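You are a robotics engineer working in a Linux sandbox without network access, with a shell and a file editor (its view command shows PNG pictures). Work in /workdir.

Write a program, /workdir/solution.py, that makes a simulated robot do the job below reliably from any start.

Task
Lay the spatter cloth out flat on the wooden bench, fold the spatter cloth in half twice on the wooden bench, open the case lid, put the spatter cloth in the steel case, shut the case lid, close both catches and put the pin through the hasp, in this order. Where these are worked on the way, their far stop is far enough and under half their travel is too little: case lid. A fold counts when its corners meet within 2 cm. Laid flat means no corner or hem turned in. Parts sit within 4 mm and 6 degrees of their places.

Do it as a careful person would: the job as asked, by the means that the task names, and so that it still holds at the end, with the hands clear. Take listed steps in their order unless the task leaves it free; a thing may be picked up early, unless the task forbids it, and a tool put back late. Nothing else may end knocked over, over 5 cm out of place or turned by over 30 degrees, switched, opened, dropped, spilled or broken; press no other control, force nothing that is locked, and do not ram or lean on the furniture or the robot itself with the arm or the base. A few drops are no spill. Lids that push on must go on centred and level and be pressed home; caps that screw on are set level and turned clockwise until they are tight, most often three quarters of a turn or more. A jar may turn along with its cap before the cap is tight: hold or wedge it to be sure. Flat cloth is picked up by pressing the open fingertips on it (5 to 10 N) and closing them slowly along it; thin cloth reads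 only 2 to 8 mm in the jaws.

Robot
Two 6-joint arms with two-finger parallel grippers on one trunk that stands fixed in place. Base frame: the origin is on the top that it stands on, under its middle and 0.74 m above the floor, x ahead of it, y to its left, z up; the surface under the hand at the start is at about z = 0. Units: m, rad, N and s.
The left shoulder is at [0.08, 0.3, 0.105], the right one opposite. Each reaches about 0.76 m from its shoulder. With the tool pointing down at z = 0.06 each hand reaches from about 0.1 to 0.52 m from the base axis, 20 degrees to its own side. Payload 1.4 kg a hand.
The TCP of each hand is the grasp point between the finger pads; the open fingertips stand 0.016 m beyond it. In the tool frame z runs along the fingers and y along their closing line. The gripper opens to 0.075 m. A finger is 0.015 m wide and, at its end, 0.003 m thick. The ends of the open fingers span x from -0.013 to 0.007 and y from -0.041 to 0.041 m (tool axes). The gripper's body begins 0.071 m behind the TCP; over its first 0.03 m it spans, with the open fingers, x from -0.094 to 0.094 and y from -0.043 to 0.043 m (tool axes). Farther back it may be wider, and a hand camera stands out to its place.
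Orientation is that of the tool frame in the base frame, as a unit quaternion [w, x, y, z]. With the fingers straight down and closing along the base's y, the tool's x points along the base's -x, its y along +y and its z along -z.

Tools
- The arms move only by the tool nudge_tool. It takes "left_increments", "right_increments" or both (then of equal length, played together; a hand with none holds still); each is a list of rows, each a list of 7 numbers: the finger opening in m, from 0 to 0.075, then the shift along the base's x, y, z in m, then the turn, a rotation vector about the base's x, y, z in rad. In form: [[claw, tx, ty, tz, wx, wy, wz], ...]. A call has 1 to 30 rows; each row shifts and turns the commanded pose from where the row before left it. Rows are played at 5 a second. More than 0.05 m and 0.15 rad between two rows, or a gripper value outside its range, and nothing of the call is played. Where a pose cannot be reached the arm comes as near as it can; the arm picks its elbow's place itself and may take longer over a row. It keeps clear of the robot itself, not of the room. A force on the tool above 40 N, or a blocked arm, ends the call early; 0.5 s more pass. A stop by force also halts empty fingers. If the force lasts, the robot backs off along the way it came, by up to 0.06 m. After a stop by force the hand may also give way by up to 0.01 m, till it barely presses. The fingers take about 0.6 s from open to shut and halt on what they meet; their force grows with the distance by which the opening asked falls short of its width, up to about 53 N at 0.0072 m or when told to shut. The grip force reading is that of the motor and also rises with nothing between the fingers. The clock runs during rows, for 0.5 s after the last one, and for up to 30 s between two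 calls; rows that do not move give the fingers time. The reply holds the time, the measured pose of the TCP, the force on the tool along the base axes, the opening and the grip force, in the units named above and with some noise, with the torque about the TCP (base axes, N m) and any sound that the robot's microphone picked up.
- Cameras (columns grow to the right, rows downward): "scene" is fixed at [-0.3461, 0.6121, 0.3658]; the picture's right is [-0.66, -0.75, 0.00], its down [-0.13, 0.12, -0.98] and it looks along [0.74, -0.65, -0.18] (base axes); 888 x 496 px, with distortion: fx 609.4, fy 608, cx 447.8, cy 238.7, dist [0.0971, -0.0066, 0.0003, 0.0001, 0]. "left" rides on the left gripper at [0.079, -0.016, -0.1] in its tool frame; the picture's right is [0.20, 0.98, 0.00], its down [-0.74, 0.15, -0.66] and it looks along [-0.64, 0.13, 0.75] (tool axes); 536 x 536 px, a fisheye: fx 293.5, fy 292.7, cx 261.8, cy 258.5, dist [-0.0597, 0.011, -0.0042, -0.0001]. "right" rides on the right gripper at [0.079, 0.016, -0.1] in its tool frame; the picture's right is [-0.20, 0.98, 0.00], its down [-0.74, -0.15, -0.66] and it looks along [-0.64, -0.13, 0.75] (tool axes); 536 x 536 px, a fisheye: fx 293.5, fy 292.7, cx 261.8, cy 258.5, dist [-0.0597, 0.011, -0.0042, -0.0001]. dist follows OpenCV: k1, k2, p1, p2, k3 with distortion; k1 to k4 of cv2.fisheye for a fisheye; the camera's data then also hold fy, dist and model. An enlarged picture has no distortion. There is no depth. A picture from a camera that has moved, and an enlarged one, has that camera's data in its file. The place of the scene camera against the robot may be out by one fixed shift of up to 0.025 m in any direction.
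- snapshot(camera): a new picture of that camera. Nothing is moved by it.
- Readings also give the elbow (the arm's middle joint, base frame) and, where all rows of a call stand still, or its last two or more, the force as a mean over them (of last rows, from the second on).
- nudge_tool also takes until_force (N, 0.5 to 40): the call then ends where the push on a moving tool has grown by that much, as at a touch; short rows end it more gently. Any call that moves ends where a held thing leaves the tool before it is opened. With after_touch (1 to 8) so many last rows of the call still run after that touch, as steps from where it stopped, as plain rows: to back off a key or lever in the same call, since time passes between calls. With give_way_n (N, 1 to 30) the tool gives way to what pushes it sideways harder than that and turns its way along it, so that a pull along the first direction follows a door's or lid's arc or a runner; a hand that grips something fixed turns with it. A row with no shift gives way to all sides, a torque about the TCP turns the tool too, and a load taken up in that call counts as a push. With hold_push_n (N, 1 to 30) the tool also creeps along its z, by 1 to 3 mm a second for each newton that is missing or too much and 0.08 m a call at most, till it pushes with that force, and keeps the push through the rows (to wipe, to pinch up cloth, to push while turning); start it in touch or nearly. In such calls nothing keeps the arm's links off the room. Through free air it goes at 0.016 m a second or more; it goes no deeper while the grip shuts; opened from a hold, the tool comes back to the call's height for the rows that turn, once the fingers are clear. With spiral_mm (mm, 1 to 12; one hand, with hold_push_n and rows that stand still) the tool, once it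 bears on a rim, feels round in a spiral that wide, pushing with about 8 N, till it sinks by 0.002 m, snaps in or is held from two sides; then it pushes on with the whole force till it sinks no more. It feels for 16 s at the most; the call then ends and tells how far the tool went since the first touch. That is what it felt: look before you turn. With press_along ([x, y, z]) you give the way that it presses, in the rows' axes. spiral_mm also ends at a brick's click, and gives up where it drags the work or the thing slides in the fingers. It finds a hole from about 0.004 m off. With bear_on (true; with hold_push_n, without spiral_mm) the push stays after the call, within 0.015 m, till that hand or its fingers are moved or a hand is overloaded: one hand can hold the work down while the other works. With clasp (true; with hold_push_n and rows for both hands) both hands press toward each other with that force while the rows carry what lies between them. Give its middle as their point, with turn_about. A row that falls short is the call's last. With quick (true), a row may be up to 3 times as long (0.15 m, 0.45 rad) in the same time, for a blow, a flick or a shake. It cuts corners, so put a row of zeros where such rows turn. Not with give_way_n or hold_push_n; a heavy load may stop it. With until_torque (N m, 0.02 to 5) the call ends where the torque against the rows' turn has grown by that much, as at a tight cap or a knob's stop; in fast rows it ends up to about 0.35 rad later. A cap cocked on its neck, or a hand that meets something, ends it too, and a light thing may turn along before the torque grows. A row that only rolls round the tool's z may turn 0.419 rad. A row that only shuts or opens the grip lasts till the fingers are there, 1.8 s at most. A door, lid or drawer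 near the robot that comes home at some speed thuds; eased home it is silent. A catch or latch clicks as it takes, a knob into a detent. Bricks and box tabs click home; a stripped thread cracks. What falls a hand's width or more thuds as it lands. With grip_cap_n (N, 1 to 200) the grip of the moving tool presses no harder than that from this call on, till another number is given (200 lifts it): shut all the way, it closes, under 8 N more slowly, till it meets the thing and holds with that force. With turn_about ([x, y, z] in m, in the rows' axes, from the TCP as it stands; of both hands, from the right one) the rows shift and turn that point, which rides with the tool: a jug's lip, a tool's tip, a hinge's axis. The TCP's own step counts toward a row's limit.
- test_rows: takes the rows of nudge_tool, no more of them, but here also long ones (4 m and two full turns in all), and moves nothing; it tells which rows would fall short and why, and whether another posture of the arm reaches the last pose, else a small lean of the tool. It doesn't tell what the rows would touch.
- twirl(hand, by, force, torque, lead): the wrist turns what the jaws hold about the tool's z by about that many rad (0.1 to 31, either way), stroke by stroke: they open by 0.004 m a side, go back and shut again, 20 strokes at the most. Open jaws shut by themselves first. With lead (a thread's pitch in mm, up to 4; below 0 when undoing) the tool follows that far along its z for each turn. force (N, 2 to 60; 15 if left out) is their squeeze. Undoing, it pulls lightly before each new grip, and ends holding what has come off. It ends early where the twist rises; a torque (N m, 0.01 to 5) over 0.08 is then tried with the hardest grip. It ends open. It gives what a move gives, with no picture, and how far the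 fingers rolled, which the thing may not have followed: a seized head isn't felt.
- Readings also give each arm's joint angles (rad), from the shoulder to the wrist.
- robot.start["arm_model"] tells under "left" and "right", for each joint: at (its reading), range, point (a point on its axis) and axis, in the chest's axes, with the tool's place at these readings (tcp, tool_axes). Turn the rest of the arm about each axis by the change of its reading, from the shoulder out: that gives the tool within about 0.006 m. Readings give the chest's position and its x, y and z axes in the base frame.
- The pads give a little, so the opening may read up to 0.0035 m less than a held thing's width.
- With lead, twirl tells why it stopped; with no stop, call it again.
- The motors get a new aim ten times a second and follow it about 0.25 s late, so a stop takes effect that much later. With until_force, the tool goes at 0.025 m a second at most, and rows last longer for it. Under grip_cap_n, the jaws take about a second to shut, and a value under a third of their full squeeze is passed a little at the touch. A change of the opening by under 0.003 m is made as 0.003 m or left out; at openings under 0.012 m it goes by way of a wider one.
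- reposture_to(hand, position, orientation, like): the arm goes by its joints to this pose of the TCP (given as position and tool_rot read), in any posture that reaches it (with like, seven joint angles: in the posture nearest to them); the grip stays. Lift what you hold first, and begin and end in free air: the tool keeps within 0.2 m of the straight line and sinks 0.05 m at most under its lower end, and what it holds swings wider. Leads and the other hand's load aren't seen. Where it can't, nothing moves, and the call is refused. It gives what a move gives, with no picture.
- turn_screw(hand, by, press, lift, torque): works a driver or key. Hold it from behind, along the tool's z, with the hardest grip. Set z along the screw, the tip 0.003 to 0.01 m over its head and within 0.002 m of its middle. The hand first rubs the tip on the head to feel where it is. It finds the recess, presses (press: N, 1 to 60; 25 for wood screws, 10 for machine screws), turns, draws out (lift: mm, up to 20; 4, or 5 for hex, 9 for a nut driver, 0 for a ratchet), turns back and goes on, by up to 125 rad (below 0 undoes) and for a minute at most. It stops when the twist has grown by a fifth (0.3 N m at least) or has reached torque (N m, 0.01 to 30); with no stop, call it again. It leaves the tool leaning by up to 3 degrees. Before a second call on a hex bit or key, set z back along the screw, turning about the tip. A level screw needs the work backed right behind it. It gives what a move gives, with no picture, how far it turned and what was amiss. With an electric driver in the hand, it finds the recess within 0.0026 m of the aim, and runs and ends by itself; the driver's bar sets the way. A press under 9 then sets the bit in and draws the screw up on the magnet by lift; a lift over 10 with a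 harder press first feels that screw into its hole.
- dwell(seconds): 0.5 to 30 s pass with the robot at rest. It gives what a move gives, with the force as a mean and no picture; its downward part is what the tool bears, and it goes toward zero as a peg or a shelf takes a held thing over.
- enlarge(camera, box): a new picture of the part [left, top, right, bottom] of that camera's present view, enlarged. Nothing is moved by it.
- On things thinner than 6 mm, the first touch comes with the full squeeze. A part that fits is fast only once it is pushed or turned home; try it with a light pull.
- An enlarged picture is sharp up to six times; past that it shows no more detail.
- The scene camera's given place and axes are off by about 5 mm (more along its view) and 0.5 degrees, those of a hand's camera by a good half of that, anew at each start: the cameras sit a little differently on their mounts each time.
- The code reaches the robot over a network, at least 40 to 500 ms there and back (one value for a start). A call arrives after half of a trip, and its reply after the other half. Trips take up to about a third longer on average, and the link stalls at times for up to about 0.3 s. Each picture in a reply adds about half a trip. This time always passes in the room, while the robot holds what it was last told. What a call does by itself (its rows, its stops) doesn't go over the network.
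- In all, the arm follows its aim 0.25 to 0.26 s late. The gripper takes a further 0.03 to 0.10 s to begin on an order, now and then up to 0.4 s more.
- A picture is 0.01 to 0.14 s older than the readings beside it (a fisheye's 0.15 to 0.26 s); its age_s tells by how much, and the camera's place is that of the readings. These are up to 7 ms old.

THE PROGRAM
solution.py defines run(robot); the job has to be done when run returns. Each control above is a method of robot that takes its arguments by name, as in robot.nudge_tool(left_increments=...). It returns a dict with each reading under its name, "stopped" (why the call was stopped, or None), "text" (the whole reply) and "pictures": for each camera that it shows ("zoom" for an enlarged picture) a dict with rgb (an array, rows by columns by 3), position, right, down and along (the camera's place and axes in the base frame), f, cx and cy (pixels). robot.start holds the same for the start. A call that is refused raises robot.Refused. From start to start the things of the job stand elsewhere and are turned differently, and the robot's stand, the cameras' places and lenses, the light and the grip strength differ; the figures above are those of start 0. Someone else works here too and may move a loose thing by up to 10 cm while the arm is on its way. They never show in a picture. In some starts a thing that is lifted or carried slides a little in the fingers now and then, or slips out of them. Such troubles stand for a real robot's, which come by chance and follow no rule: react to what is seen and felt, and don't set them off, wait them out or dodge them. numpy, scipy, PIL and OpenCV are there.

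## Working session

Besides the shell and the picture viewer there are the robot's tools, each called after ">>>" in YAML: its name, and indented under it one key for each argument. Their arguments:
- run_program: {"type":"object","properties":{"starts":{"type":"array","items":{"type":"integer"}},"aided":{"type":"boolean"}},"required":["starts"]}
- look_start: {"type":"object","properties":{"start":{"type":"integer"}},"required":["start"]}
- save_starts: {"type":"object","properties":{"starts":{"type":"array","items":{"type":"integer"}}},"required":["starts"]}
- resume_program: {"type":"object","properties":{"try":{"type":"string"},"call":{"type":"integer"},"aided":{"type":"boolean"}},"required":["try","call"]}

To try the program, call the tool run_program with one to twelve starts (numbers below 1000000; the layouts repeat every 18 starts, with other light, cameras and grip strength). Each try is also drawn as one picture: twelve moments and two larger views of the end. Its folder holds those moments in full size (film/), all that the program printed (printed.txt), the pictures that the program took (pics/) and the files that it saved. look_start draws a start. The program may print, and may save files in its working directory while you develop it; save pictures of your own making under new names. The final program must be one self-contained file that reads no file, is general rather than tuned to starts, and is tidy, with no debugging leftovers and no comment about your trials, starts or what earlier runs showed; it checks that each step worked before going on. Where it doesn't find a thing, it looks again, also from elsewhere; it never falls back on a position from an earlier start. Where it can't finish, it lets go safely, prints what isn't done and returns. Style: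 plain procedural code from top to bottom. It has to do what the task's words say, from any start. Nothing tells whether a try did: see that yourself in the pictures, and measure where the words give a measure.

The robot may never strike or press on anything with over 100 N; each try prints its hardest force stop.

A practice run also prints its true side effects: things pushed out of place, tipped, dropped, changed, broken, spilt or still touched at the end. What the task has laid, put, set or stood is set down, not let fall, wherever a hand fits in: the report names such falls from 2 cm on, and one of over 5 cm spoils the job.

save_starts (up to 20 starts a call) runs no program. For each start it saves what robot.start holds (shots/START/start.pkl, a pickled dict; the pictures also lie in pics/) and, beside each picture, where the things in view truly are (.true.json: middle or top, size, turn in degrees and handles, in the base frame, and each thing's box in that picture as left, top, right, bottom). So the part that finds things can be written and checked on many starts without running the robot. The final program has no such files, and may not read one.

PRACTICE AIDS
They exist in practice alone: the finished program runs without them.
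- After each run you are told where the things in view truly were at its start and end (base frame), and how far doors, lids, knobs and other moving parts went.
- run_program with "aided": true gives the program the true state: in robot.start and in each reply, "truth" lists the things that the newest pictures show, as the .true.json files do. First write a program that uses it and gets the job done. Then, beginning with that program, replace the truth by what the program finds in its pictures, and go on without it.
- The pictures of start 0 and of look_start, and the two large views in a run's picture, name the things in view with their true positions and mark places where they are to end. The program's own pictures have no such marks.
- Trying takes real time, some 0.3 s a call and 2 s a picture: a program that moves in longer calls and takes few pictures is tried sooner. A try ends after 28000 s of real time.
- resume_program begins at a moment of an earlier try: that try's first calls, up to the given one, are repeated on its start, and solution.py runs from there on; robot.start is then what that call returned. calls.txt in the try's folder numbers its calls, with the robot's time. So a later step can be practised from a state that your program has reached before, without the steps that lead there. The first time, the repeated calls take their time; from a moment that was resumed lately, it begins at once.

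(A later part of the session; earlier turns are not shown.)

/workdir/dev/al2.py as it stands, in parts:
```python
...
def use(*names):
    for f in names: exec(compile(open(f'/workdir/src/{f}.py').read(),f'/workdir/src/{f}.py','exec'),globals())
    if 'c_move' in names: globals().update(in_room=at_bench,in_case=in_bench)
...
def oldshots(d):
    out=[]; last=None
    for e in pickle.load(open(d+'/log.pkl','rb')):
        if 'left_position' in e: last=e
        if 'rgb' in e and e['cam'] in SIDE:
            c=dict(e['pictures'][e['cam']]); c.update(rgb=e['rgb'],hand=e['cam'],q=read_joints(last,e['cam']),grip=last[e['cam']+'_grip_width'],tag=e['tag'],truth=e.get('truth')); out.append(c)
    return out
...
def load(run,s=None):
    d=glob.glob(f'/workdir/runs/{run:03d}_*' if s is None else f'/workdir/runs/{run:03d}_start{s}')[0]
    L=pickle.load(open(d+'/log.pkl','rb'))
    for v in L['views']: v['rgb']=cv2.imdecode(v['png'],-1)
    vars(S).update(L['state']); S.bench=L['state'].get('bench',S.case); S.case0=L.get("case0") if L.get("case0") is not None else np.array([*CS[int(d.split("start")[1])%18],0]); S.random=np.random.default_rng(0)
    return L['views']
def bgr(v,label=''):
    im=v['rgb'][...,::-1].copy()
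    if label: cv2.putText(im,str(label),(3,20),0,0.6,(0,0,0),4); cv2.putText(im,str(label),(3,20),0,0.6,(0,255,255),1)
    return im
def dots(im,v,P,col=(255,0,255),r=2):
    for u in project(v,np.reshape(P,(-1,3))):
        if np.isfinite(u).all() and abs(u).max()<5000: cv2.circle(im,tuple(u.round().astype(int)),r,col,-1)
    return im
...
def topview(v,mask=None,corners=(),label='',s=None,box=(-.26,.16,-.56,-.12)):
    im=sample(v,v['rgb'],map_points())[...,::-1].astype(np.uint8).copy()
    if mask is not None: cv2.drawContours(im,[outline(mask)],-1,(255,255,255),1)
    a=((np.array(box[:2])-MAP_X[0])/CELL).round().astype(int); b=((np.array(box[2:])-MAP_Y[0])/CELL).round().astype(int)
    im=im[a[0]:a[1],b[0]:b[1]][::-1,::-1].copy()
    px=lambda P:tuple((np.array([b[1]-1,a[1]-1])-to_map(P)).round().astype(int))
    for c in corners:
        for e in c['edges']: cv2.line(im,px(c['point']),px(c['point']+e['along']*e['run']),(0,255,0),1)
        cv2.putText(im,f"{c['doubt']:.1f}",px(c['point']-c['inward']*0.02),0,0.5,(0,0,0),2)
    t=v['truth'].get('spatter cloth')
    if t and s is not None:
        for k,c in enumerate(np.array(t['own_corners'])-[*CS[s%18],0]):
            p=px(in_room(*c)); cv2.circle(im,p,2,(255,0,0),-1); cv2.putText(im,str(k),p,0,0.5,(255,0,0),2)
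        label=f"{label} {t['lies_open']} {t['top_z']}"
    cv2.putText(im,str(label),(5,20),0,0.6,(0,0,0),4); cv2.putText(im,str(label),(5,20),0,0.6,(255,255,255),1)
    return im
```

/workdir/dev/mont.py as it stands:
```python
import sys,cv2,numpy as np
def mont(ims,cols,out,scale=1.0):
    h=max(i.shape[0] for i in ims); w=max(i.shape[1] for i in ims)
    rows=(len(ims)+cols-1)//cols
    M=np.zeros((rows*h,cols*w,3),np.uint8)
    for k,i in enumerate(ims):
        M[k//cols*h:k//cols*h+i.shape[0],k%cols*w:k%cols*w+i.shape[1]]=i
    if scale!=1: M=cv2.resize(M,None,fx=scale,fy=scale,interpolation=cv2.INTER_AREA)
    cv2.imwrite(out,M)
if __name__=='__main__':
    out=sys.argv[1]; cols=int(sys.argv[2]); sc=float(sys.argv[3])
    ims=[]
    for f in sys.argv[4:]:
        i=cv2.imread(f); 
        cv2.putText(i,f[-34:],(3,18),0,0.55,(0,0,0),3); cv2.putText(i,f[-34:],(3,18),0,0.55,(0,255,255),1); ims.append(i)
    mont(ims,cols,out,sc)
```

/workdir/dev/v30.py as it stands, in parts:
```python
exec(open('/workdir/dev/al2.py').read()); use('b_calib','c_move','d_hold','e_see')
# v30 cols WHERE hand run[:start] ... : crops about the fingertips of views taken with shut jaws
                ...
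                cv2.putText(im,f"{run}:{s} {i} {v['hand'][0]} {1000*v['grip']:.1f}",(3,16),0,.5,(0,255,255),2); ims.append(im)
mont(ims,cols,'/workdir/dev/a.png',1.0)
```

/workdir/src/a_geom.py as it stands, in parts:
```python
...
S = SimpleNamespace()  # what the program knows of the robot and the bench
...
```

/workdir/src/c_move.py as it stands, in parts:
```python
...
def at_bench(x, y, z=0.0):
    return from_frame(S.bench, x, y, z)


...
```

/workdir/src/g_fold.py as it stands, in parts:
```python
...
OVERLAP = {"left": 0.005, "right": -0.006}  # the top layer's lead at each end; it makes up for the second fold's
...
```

```bash
cd /workdir
python3 - <<'E'
exec(open('/workdir/dev/al2.py').read()); use('b_calib','c_move','d_hold','e_see')
V=load(41,10); ims=[]
for i,v in enumerate(V):
    im=bgr(v)
    if v.get('hand'):
        dots(im,v,at_bench(*(np.array(v['truth']['spatter cloth']['own_corners'])-S.case0).T),(255,0,0),2); im=im[0:400,70:470]
    else:
        t=v['truth']['spatter cloth']; X=(np.array(t['centre'])-v['position'])@np.array([v['right'],v['down'],v['along']]).T; u=(X[:2]/X[2]*v['f']+[v['cx'],v['cy']]).astype(int); h=90; im=im[u[1]-h:u[1]+h,u[0]-h:u[0]+h]
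    im=cv2.resize(im,(340,340),interpolation=cv2.INTER_CUBIC); cv2.putText(im,f"{i} {v['where'][-1][:10]} {1000*v.get('grip',0):.1f}",(3,20),0,.55,(0,255,255),2); ims.append(im)
mont(ims,5,'/workdir/dev/a.png',1.0)
E
grep -E "hang|release|view" runs/041_start10/log.txt | cut -c1-200 | tail -14
```

```text
[62 t=382 w=265]   view 11 right run/main/st [[-0.042,-0.197,0.001],[-0.041,-0.197,0.003],[-0.045,-0.47,0.005],[-0.047,-0.468,0.003]] 0.45 0.037
[66 t=386 w=284]   view 12 right run/main/st [[-0.036,-0.23,0.001],[-0.035,-0.23,0.003],[-0.037,-0.434,0.003],[-0.039,-0.432,0.001]] 0.33 0.092
[67 t=386 w=286]   view 13 None _run_code/run/main [[-0.036,-0.23,0.001],[-0.035,-0.23,0.003],[-0.037,-0.434,0.003],[-0.039,-0.432,0.001]] 0.33 0.092
[69 t=389 w=299]   view 14 right run/main/st [[-0.019,-0.316,0.025],[-0.023,-0.315,0.027],[-0.02,-0.353,0.03],[-0.023,-0.34,0.023]] 0.09 0.179
[69 t=389 w=299] STATE hang 0.09 0.179 [[-0.019,-0.316,0.025],[-0.023,-0.315,0.027],[-0.02,-0.353,0.03],[-0.023,-0.34,0.023]] pairs mm [5.0,15.0,24.0,38.0,37.0,25.0]
[73 t=393 w=319]   view 15 right run/main/drape [[0.002,-0.193,0.019],[-0.002,-0.188,0.022],[-0.001,-0.226,0.024],[-0.006,-0.215,0.018]] 0.08 0.175
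[73 t=393 w=319] hang [[0.002,-0.193,0.019],[-0.002,-0.188,0.022],[-0.001,-0.226,0.024],[-0.006,-0.215,0.018]]
[75 t=396 w=330]   view 16 right run/main/drape [[-0.001,-0.22,0.01],[-0.005,-0.213,0.008],[0.005,-0.244,0.001],[-0.012,-0.237,0.001]] 0.15 0.133
[77 t=401 w=350]   view 17 right run/main/drape [[-0.004,-0.31,0.002],[-0.007,-0.309,0.005],[0.002,-0.324,0.001],[-0.008,-0.312,0.001]] 0.26 0.031
[77 t=401 w=350] release [0.0019,0.4937,-0.8696]
[79 t=403 w=359]   view 18 right run/main/drape [[-0.004,-0.31,0.002],[-0.007,-0.309,0.005],[0.002,-0.324,0.001],[-0.008,-0.312,0.001]] 0.27 0.025
[83 t=412 w=373]   view 19 right main/survey/look_over [[-0.004,-0.31,0.002],[-0.007,-0.309,0.005],[0.002,-0.324,0.001],[-0.008,-0.312,0.001]] 0.27 0.025
[85 t=415 w=377]   view 20 right main/survey/look_over [[-0.004,-0.31,0.002],[-0.007,-0.309,0.005],[0.002,-0.324,0.001],[-0.008,-0.312,0.001]] 0.27 0.025
[88 t=424 w=388]   view 21 right main/survey/look_over [[-0.004,-0.31,0.002],[-0.007,-0.309,0.005],[0.002,-0.324,0.001],[-0.008,-0.312,0.001]] 0.27 0.025
```

View /workdir/dev/a.png

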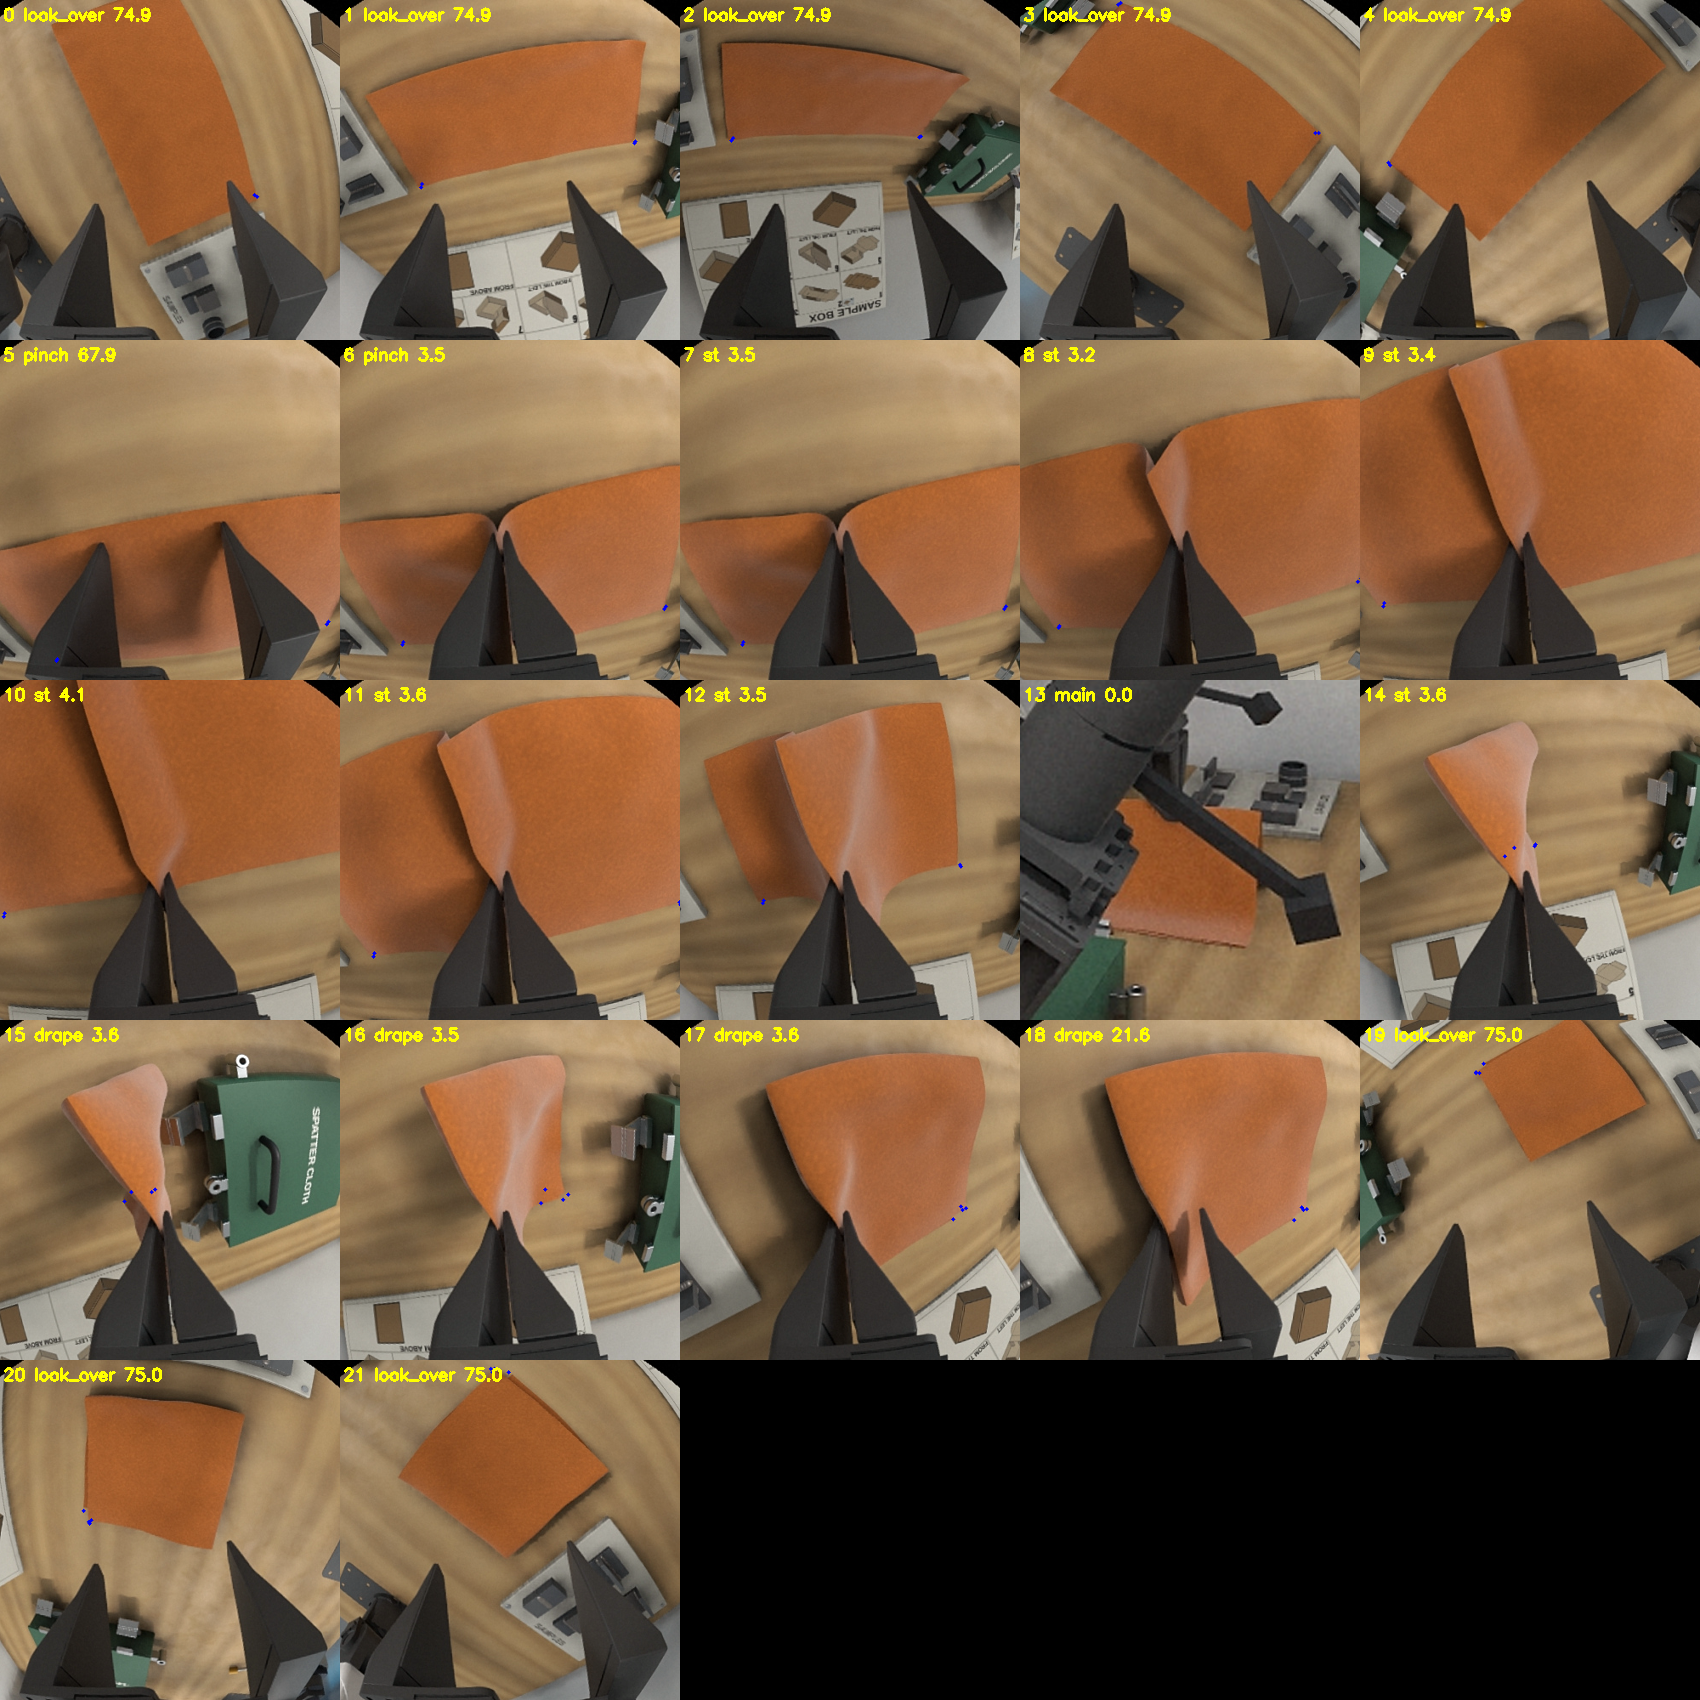

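```bash
cd /workdir; python3 - <<'E'
exec(open('/workdir/dev/al2.py').read()); use('b_calib','c_move','d_hold','e_see')
ims=[]
for s in (109,116):
  V=load(42,s); k=[i for i,v in enumerate(V) if v.get('tag')=='packet'][0]; e=[i for i,v in enumerate(V) if v.get('tag')=='stowed'][0]
  for i in range(k,e+1):
    v=V[i]; im=bgr(v)
    if v.get('hand'):
        dots(im,v,at_bench(*(np.array(v['truth']['spatter cloth']['own_corners'])-S.case0).T),(255,0,0),2); im=im[0:400,70:470]
    else:
        t=v['truth']['spatter cloth']; X=(np.array(t['centre'])-v['position'])@np.array([v['right'],v['down'],v['along']]).T; u=(X[:2]/X[2]*v['f']+[v['cx'],v['cy']]).astype(int); h=120; im=im[u[1]-h:u[1]+h,u[0]-h:u[0]+h]
    im=cv2.resize(im,(280,280),interpolation=cv2.INTER_CUBIC); cv2.putText(im,f"{s} {i} {v['where'][-1][:10]} {1000*v.get('grip',0):.1f}",(3,20),0,.55,(0,255,255),2); ims.append(im)
  ims+=[0*im]*(-len(ims)%6)
mont(ims,6,'/workdir/dev/a.png',1.0)
E
for s in 109 116; do awk '/STATE packet/{c=1} /in case/{c=0} c' runs/042_start$s/log.txt | grep -E "view|take_edge|pinched|release" | cut -c1-190; done
```

```text
[308 t=592 w=1374] take_edge 0.002727 [-0.0001,0.1395,-0.9902]
[309 t=600 w=1382]     take_edge/hover/travel r 30 tip [0.0297,-0.4695,0.069] F [1.1,-0.4,1.4] M [0.01,0.02,-0.01] w 0.0568 0 
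[310 t=600 w=1384]   view 69 right main/stow/take_edge [[0.093,-0.308,0.003],[0.093,-0.328,0.008],[0.108,-0.35,0.001],[0.09,-0.315,0.001]] 0.27 0.027
[311 t=602 w=1386]     take_edge/pinch/bear_down r 3 tip [0.0249,-0.4683,0.0148] F [0.6,0.3,1.1] M [0.01,0.06,-0.03] w 0.0568 0 
[312 t=603 w=1387]     take_edge/pinch/bear_down/settle r 1 tip [0.0256,-0.4679,0.0126] F [-1.3,-0.7,1.3] M [0.01,0.01,0.02] w 0.0568 0.2 
[313 t=604 w=1388]     take_edge/pinch/bear_down/shift r 1 tip [0.0262,-0.4691,0.0044] F [1.2,0.3,6.8] M [-0.14,0.03,-0.01] w 0.0568 0 
[314 t=606 w=1390]     stow/take_edge/pinch/bear_down r 5 tip [0.0269,-0.4683,0.0043] F [1.2,-1.0,8.4] M [-0.22,0.04,0.02] w 0.0568 0 
[315 t=606 w=1392]   view 70 right stow/take_edge/pinch [[0.093,-0.308,0.003],[0.093,-0.328,0.008],[0.108,-0.35,0.001],[0.09,-0.315,0.001]] 0.27 0.027
[316 t=616 w=1425]     stow/take_edge/pinch r 15 tip [0.0274,-0.4696,0.0019] F [2.1,-1.5,8.7] M [0.05,0.02,-0.01] w 0.0046 13.7 
[317 t=618 w=1431]     take_edge/pinch/ease/shift r 1 tip [0.0212,-0.4675,0.0117] F [-0.3,0.5,-1.3] M [0.0,-0.01,0.0] w 0.002 59.9 
[318 t=619 w=1435]     take_edge/pinch/ease/settle r 1 tip [0.029,-0.4697,0.0202] F [-1.3,0.5,-0.8] M [0.0,-0.02,-0.03] w 0.002 59.9 
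[319 t=619 w=1437]   view 71 right stow/take_edge/pinch [[0.092,-0.314,0.005],[0.093,-0.337,0.009],[0.108,-0.351,0.001],[0.088,-0.318,0.001]] 0.27 0.037
[319 t=619 w=1437] pinched right 0.002
[323 t=632 w=1487]   view 72 None main/stow/lay_in_case [[-0.066,-0.065,0.005],[0.056,0.078,0.051],[0.059,0.072,0.045],[0.013,-0.095,0.005]] 0.21 0.196
[325 t=635 w=1497]   view 73 right stow/lay_in_case/drape [[-0.066,-0.064,0.007],[0.061,0.1,0.02],[0.068,0.091,0.016],[0.007,-0.092,0.005]] 0.23 0.165
[328 t=639 w=1516]   view 74 right stow/lay_in_case/drape [[-0.066,-0.064,0.005],[0.046,0.097,0.005],[0.053,0.086,0.005],[-0.005,-0.087,0.005]] 0.24 0.115
[332 t=645 w=1543]   view 75 right stow/lay_in_case/drape [[-0.066,-0.064,0.006],[0.057,0.067,0.006],[0.055,0.066,0.005],[-0.012,-0.088,0.005]] 0.23 0.062
[332 t=645 w=1543] release [0.0512,0.1654,-0.9849]
[334 t=648 w=1553]   view 76 right stow/lay_in_case/drape [[-0.066,-0.064,0.005],[0.059,0.068,0.007],[0.056,0.066,0.005],[-0.012,-0.087,0.005]] 0.24 0.06
[337 t=654 w=1569]   view 77 right stow/lies_in_case/look_over [[-0.066,-0.064,0.005],[0.059,0.068,0.007],[0.056,0.066,0.005],[-0.012,-0.087,0.005]] 0.24 0.06
[339 t=660 w=1576]   view 78 right stow/lies_in_case/look_over [[-0.066,-0.064,0.005],[0.059,0.068,0.007],[0.056,0.066,0.005],[-0.012,-0.087,0.005]] 0.24 0.06
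[305 t=492 w=1135] take_edge 0.001543 [-0.0032,0.1395,-0.9902]
[306 t=498 w=1140]     take_edge/hover/travel r 22 tip [0.0242,-0.4642,0.0658] F [-0.4,0.6,1.0] M [-0.04,0.0,-0.03] w 0.0567 0 
[307 t=498 w=1142]   view 67 right main/stow/take_edge [[0.079,-0.312,0.003],[0.085,-0.328,0.009],[0.104,-0.359,0.001],[0.062,-0.335,0.001]] 0.28 0.034
[308 t=499 w=1143]     take_edge/pinch/bear_down r 3 tip [0.0225,-0.4662,0.0146] F [-0.5,0.3,0.3] M [0.01,0.07,0.01] w 0.0567 0.1 
[309 t=500 w=1145]     take_edge/pinch/bear_down/settle r 1 tip [0.0216,-0.4661,0.0119] F [-0.1,-0.1,0.9] M [0.0,0.01,0.01] w 0.0567 0.1 
[310 t=500 w=1148]     take_edge/pinch/bear_down/shift r 1 tip [0.0218,-0.4663,0.004] F [1.1,0.2,7.3] M [-0.25,-0.09,0.02] w 0.0567 0 
[311 t=502 w=1153]     stow/take_edge/pinch/bear_down r 5 tip [0.0215,-0.4659,0.0038] F [-1.1,-0.1,6.9] M [-0.18,-0.08,0.02] w 0.0567 0.1 
[312 t=502 w=1155]   view 68 right stow/take_edge/pinch [[0.079,-0.312,0.003],[0.085,-0.328,0.009],[0.104,-0.359,0.001],[0.062,-0.335,0.001]] 0.28 0.035
[313 t=506 w=1169]     stow/take_edge/pinch r 15 tip [0.0228,-0.4651,0.0054] F [-0.8,-1.2,1.3] M [0.01,0.01,-0.01] w 0.008 3.9 stopped in row 12 (right hand): the held thing left the tool; t
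[314 t=508 w=1182]     stow/take_edge/pinch r 3 tip [0.0239,-0.4649,0.0048] F [-0.3,-0.4,7.5] M [-0.03,-0.05,0.04] w 0.0034 58.2 
[315 t=508 w=1185]     take_edge/pinch/ease/shift r 1 tip [0.0194,-0.4648,0.0175] F [-0.3,-0.3,-1.4] M [0.0,-0.04,0.01] w 0.0032 58.4 
[316 t=508 w=1186]   view 69 right stow/take_edge/pinch [[0.094,-0.336,0.006],[0.101,-0.36,0.012],[0.114,-0.385,0.002],[0.075,-0.352,0.001]] 0.24 0.06
[316 t=508 w=1186] pinched right 0.0032
[320 t=521 w=1241]   view 70 None main/stow/lay_in_case [[0.082,0.087,0.062],[0.088,0.079,0.101],[0.074,0.038,0.104],[0.064,0.078,0.065]] 0.1 0.213
[326 t=525 w=1264]   view 71 right stow/lay_in_case/drape [[0.076,0.089,0.039],[0.087,0.096,0.076],[0.083,0.045,0.083],[0.069,0.075,0.046]] 0.1 0.187
[328 t=528 w=1281]   view 72 right stow/lay_in_case/drape [[0.083,0.054,0.006],[0.063,0.025,0.021],[0.101,0.003,0.032],[0.06,0.042,0.005]] 0.15 0.14
[331 t=532 w=1302]   view 73 right stow/lay_in_case/drape [[0.081,0.057,0.01],[0.086,0.025,0.017],[0.108,0.0,0.005],[0.06,0.042,0.005]] 0.24 0.069
[331 t=532 w=1302] release [0.0596,0.2202,-0.9736]
[333 t=543 w=1341]   view 74 right stow/lay_in_case/drape [[0.081,0.058,0.011],[0.087,0.025,0.018],[0.108,0.0,0.005],[0.06,0.042,0.005]] 0.25 0.057
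[336 t=549 w=1355]   view 75 right stow/lies_in_case/look_over [[0.081,0.058,0.011],[0.087,0.025,0.018],[0.108,0.0,0.005],[0.06,0.042,0.005]] 0.28 0.038
[338 t=551 w=1359]   view 76 right stow/lies_in_case/look_over [[0.081,0.058,0.011],[0.087,0.025,0.018],[0.108,0.0,0.005],[0.06,0.042,0.005]] 0.28 0.038
```

View /workdir/dev/a.png

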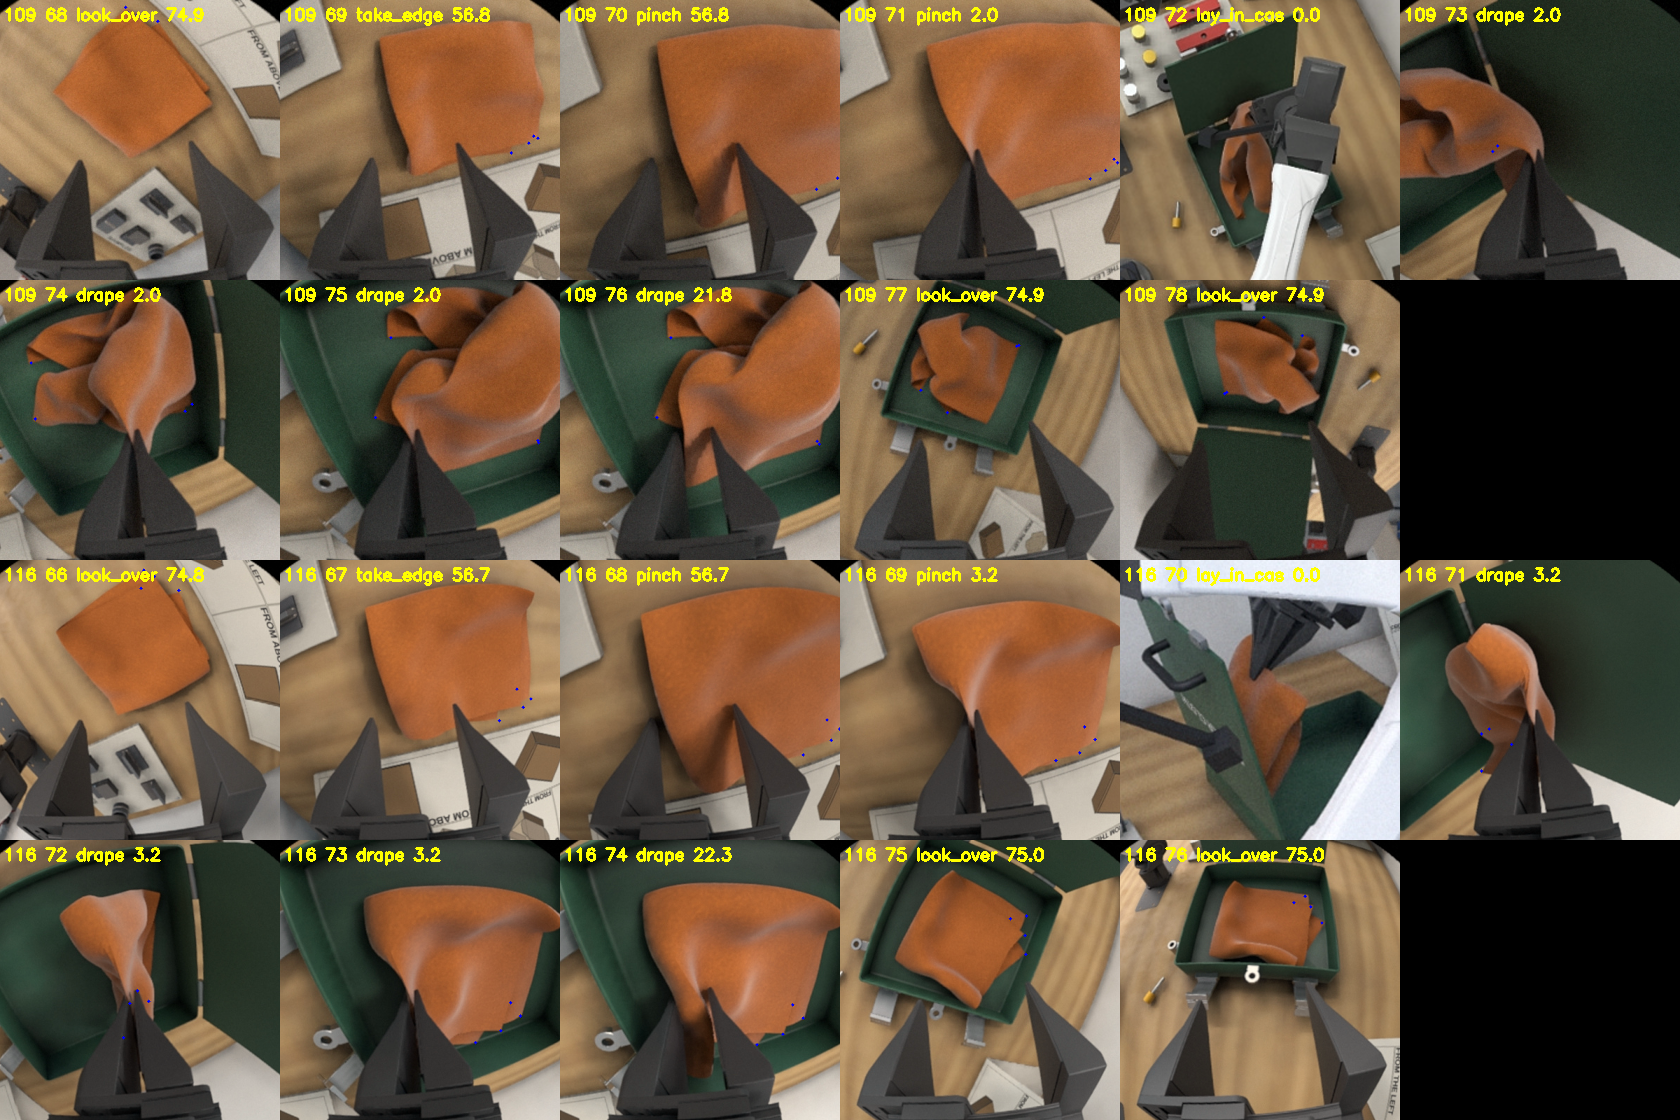

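```bash
cd /workdir; grep -hE "\] hang" runs/042_start{109,115,116,16,6}/log.txt runs/033_start{10,118,4,112}/log.txt | cut -c1-150; for s in 17 117 121 111; do echo == $s; grep -E "\] (ends|take |LAY|SWAP|hem |turn |pinched|STATE flat|corner_near)" runs/042_start$s/log.txt | sed -E 's/^\[[0-9]+ t=([0-9]+)[^]]*\] (STATE )?/\1:/' | cut -c1-70 | tr '\n' '|'; echo; done; python3 dev/v26.py 42 flat,near 9 9 17 117 121 111 | tail -1
```

```text
[185 t=349 w=763] hang [[0.115,-0.175,0.017],[0.12,-0.189,0.02],[0.098,-0.493,0.045],[0.089,-0.468,0.025]]
[258 t=491 w=1187] hang [[0.101,-0.19,0.025],[0.102,-0.177,0.049],[0.098,-0.217,0.045],[0.088,-0.217,0.026]]
[325 t=635 w=1497] hang [[-0.066,-0.064,0.007],[0.061,0.1,0.02],[0.068,0.091,0.016],[0.007,-0.092,0.005]]
[318 t=527 w=1194] hang [[0.011,-0.177,0.015],[0.054,-0.18,0.019],[0.031,-0.484,0.016],[0.026,-0.481,0.019]]
[189 t=300 w=668] hang [[0.104,-0.184,0.012],[0.121,-0.185,0.014],[0.109,-0.488,0.034],[0.087,-0.463,0.031]]
[259 t=410 w=981] hang [[0.087,-0.191,0.025],[0.093,-0.188,0.045],[0.09,-0.217,0.044],[0.076,-0.212,0.03]]
[326 t=525 w=1264] hang [[0.076,0.089,0.039],[0.087,0.096,0.076],[0.083,0.045,0.083],[0.069,0.075,0.046]]
[260 t=470 w=1039] hang [[0.109,-0.177,0.016],[0.127,-0.179,0.021],[0.112,-0.486,0.023],[0.106,-0.477,0.02]]
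[330 t=597 w=1272] hang [[0.036,-0.181,0.012],[0.053,-0.18,0.022],[0.053,-0.485,0.021],[0.036,-0.48,0.021]]
[131 t=229 w=433] hang [[0.024,-0.181,0.014],[0.043,-0.182,0.023],[0.047,-0.486,0.017],[0.031,-0.483,0.016]]
[192 t=354 w=757] hang [[-0.03,-0.222,0.001],[-0.013,-0.226,0.038],[-0.024,-0.258,0.036],[-0.023,-0.236,0.035]]
[206 t=353 w=733] hang [[0.044,-0.172,0.024],[0.02,-0.475,0.01],[0.011,-0.476,0.013],[0.034,-0.184,0.016]]
[269 t=493 w=1116] hang [[0.03,-0.225,0.073],[0.013,-0.268,0.061],[0.012,-0.261,0.058],[0.024,-0.245,0.068]]
[126 t=233 w=428] hang [[0.033,-0.177,0.013],[0.052,-0.178,0.02],[0.047,-0.482,0.022],[0.031,-0.477,0.022]]
[178 t=329 w=674] hang [[-0.037,-0.195,0.007],[-0.014,-0.214,0.03],[-0.024,-0.246,0.022],[-0.045,-0.205,0.009]]
[247 t=452 w=960] hang [[0.028,0.13,0.032],[0.06,0.117,0.061],[0.071,0.108,0.032],[0.036,0.13,0.026]]
[194 t=384 w=724] hang [[0.026,-0.177,0.013],[0.05,-0.173,0.019],[0.035,-0.48,0.016],[0.023,-0.47,0.017]]
== 17
27:flat 0.27 0.066 [[0.017,-0.289,0.001],[0.054,-0.424,0.001],[0.041,-|27:turn 2.09 0.009521|55:ends 0.2314 c0:27 4.5 1 c3:4 2.767 0.03904|126:ends 0.2662 c0:1 3.263 0.01258 c3:4 2.217 0.04974|201:ends 0.2681 c0:2 3.366 0.01585 c3:4 1.952 0.03469|201:take 1.534 1 0.07723 -0.01603|212:corner_near 88.44 [-0.0084,-0.0057,0.0]|212:corner_near 10.83 [-0.0015,-0.0035,0.0]|231:pinched left 0.0022|231:pinched right 0|261:ends 0.281 c0:6 3.662 0.06344 c3:2 2.307 0.04196|261:take 2.103 0 0 0|272:corner_near 46.65 [-0.0075,-0.0007,0.0]|272:corner_near 11.77 [-0.0024,-0.0045,0.0]|291:pinched left 0.0022|291:pinched right 0|318:ends 0.3118 c0:25 4.115 0.0285 c3:2 1.89 0.02703|318:take 7.117 0 0 0|344:ends 0.2994 c0:9 4.5 1 c3:2 2.236 0.04653|412:ends 0.2786 c0:2 3.289 0.03506 c3:2 2.155 0.04378|412:take 5.024 0 0 0|436:ends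 0.2789 c0:2 3.487 0.04048 c3:2 1.615 0.03121|436:take 19.28 0 0 0|458:LAY False False|477:flat 0.59 0.042 [[-0.187,-0.191,0.001],[0.103,-0.24,0.001],[-0.096|477:hem 6.823 -0.07484 c0:3 c3:2|477:hem 9.588 1.736 c1:4 c0:3|477:hem 14.53 -2.072 c3:2 c1:114|477:hem 14.61 -2.74 c1:114 c1:4|477:hem 16.67 -2.269 c3:2 c1:4|477:ends 0.2778 c0:3 3.859 0.04092 c3:2 1.937 0.03464|534:ends 0.3037 c0:2 2.356 0.01382 c3:3 1.606 0.02694|534:take 0.1506 1 -0.09329 0.04139|544:corner_near 22.89 [-0.0065,-0.0002,0.0]|544:corner_near 3.359 [-0.0013,-0.0016,0.0]|559:pinched left 0.0022|559:pinched right 0.0022|559:LAY True True|609:flat 0.99 0.013 [[-0.202,-0.177,0.001],[0.098,-0.176,0.001],[0.099|658:pinched right 0.0019|
== 117
65:flat 0.27 0.054 [[-0.021,-0.254,0.001],[0.056,-0.384,0.001],[-0.042|65:turn 1.911 0.008816|90:ends 0.156 c0:3 3.097 0.02083 c3:4 3.092 0.0736|148:ends 0.2921 c0:4 1.949 0.01484 c3:4 2.531 0.0293|148:take 0.03504 1 -0.07123 -0.1544|157:corner_near 28.91 [-0.0044,0.0046,0.0]|157:corner_near 43.29 [-0.0035,-0.0001,0.0]|175:pinched left 0.0026|175:pinched right 0.0019|175:LAY True True|215:flat 0.72 0.037 [[-0.229,-0.177,0.001],[0.065,-0.252,0.001],[-0.05|215:hem 6.115 -2.822 c2:25 c1:3|215:hem 6.689 1.824 c1:3 c0:2|215:ends 0.3038 c0:2 2.973 0.01504 c3:80 4.5 1|275:ends 0.2988 c0:3 1.5 0.01469 c3:81 4.136 0.03911|275:take 0.05727 1 -0.1771 -0.4442|288:corner_near 13.62 [-0.0062,0.0068,0.0]|288:corner_near 71.17 [0.0003,0.0083,0.0]|304:pinched left 0.0022|304:pinched right 0.003|304:LAY True True|343:flat 0.67 0.036 [[-0.223,-0.166,0.001],[0.046,-0.305,0.001],[-0.14|343:hem 7.106 2.063 c1:4 c0:2|343:hem 8.017 -2.489 c2:35 c1:4|343:hem 13.11 -0.001486 c0:2 c2:72|343:hem 14.11 -1.234 c2:72 c2:35|343:hem 17.11 -2.194 c2:72 c1:4|343:turn 2.3 0.009997|372:flat 0.56 0.03 [[-0.252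,-0.351,0.015],[0.002,-0.197,0.001],[0.103,|372:hem 11.29 1.045 c1:4 c0:10|372:hem 12.65 2.452 c2:40 c1:4|372:hem 13.87 2.37 c3:69 c1:4|372:turn 2.091 0.009547|409:flat 0.52 0.025 [[-0.179,-0.447,0.006],[-0.088,-0.198,0.001],[0.12|409:hem 9.92 1.761 c2:30 c1:4|409:hem 11.84 0.3475 c1:4 c0:10|409:hem 13.17 -1.83 c0:10 c2:103|409:hem 14.13 3.134 c2:103 c2:30|409:hem 15.81 2.258 c2:103 c1:4|409:ends 0.2646 c1:4 1.027 0.01512 c0:8 4.5 1|467:ends 0.2866 c1:4 1.284 0.01397 c0:15 2.704 0.01833|467:take 0.02768 1 -0.0299 0.1352|476:corner_near 8.888 [-0.0042,0.0038,0.0]|476:corner_near 55.88 [-0.0006,0.0015,0.0]|492:pinched left 0.0019|492:pinched right 0.0022|492:LAY True True|538:flat 0.98 0.014 [[-0.228,-0.477,0.001],[-0.222,-0.177,0.005],[0.07|538:hem 3.277 1.575 c2:3 c1:3|538:hem 3.391 0.009025 c1:3 c0:6|538:ends 0.3027 c1:3 1.537 0.0181 c0:6 1.66 0.01693|587:ends 0.3015 c1:3 1.79 0.01772 c0:4 1.978 0.01682|587:take 0.034 1 -0.08151 0.01705|598:corner_near 79.46 [-0.0073,0.003,0.0]|598:corner_near 38.97 [-0.0035,-0.0014,0.0]|617:pinched left 0.0026|617:pinched right 0.0026|617:LAY True True|688:pinched right 0.0019|
== 121
60:flat 0.24 0.064 [[0.025,-0.3,0.001],[0.054,-0.44,0.001],[0.011,-0.3|60:turn 2.138 0.008871|81:turn 0.6328 0.00341|112:ends 0.1905 c0:8 4.5 1 c3:3 1.764 0.01329|172:ends 0.2705 c0:9 2.645 0.02039 c3:6 2.566 0.01407|172:take 0.1468 1 0.07864 0.02723|182:corner_near 74.84 [0.0005,0.0015,0.0]|182:corner_near 8.912 [0.0014,0.0016,0.0]|198:pinched left 0.0032|198:pinched right 0.0025|198:LAY True True|245:flat 0.81 0.037 [[-0.218,-0.194,0.008],[0.053,-0.216,0.001],[0.079|245:hem 5.735 -1.606 c3:6 c2:2|245:hem 8.038 3.022 c2:2 c1:2|245:hem 9.003 0.002747 c0:10 c3:6|245:hem 10.35 1.669 c1:2 c0:10|245:hem 12.19 3.079 c2:2 c1:63|245:hem 13.63 -3.06 c2:2 c1:71|245:hem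 15.81 1.857 c1:63 c0:10|245:ends 0.2624 c0:4 4.5 1 c3:6 2.299 0.01337|311:ends 0.2584 c0:11 4.281 0.03377 c3:6 1.81 0.01289|368:ends 0.2523 c0:14 4.028 0.04757 c3:6 2.661 0.01312|416:ends 0.2665 c0:11 2.996 0.02809 c3:5 2.435 0.01264|475:ends 0.2613 c0:5 3.64 0.02282 c3:6 1.866 0.01229|475:take 0.5187 1 0.1686 -0.02369|486:corner_near 133.5 [-0.0001,0.0095,0.0]|486:corner_near 8.668 [-0.0016,0.0035,0.0]|508:pinched left 0.0018|508:pinched right 0.0022|508:SWAP True False|558:flat 0.48 0.035 [[-0.042,-0.237,0.002],[-0.065,-0.183,0.001],[-0.0|558:hem 7.569 0.1042 c1:0 c2:2|558:hem 7.902 -1.572 c2:2 c3:125|558:ends 0.2882 c1:0 3.194 0.08669 c2:2 1.663 0.04212|625:ends 0.292 c1:2 2.824 0.08584 c2:3 2.466 0.05988|648:flat 0.49 0.032 [[-0.15,-0.233,0.002],[-0.177,-0.181,0.001],[-0.19|648:hem 7.296 0.05148 c1:2 c2:4|648:hem 9.076 -1.611 c2:4 c3:121|648:ends 0.2929 c1:2 2.478 0.08966 c2:4 2.316 0.06507|690:pinched right 0.0022|
== 111
24:flat 0.29 0.072 [[-0.024,-0.238,0.001],[0.039,-0.376,0.001],[-0.042|24:turn 1.925 0.0085|51:ends 0.2208 c0:27 4.5 1 c3:5 3.01 0.07995|111:ends 0.2036 c0:26 4.5 1 c3:3 1.65 0.04369|173:ends 0.2245 c0:37 4.5 1 c3:3 1.986 0.04751|233:ends 0.2593 c0:76 4.164 0.1639 c3:3 1.899 0.03602|233:take 0.7995 1 0.592 0.003123|244:corner_near 114.5 [-0.0064,-0.0211,0.0]|244:corner_near 0.8265 [-0.0005,-0.0038,0.0]|262:pinched left 0.0075|262:pinched right 0.0026|262:LAY True False|314:flat 0.55 0.066 [[-0.198,-0.181,0.001],[-0.125,-0.141,0.005],[0.02|314:hem 9.116 2.462 c2:2 c1:5|314:hem 9.678 2.497 c2:2 c1:32|314:turn 2.3 0.01112|348:flat 0.49 0.061 [[-0.198,-0.386,0.001],[-0.223,-0.314,0.006],[-0.1|348:hem 9.117 2.387 c3:10 c2:6|348:hem 9.484 0.7835 c2:6 c1:4|348:turn 1.567 0.006783|377:flat 0.49 0.058 [[-0.04,-0.462,0.001],[-0.115,-0.463,0.006],[-0.20|377:hem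 8.968 1.103 c3:6 c2:5|377:hem 10.3 -0.5365 c2:5 c1:3|377:ends 0.1764 c2:5 1.513 0.01626 c1:3 2.101 0.03313|442:ends 0.3077 c2:4 1.936 0.01306 c1:3 1.314 0.01317|442:take 0.092 1 -0.05106 0.06078|452:corner_near 8.498 [-0.0047,-0.0022,0.0]|452:corner_near 4.251 [0.0006,-0.0025,0.0]|470:pinched left 0.0026|470:pinched right 0.0024|470:LAY True True|512:flat 0.99 0.01 [[0.066,-0.475,0.005],[-0.232,-0.47,0.001],[-0.23,-|538:pinched left 0.0024|538:pinched right 0.002|569:flat 0.58 0.024 [[0.02,-0.474,0.006],[-0.148,-0.473,0.001],[-0.153|569:ends 0.2971 c2:4 1.675 0.01284 c1:5 3.771 0.01331|569:take 0.04309 1 -0.01403 -0.05696|580:corner_near 4.507 [-0.0035,-0.0015,0.0]|580:corner_near 119.1 [-0.0028,-0.0064,0.0]|594:pinched left 0.0026|594:pinched right 0.0029|594:LAY True True|655:pinched right 0.0024|
```

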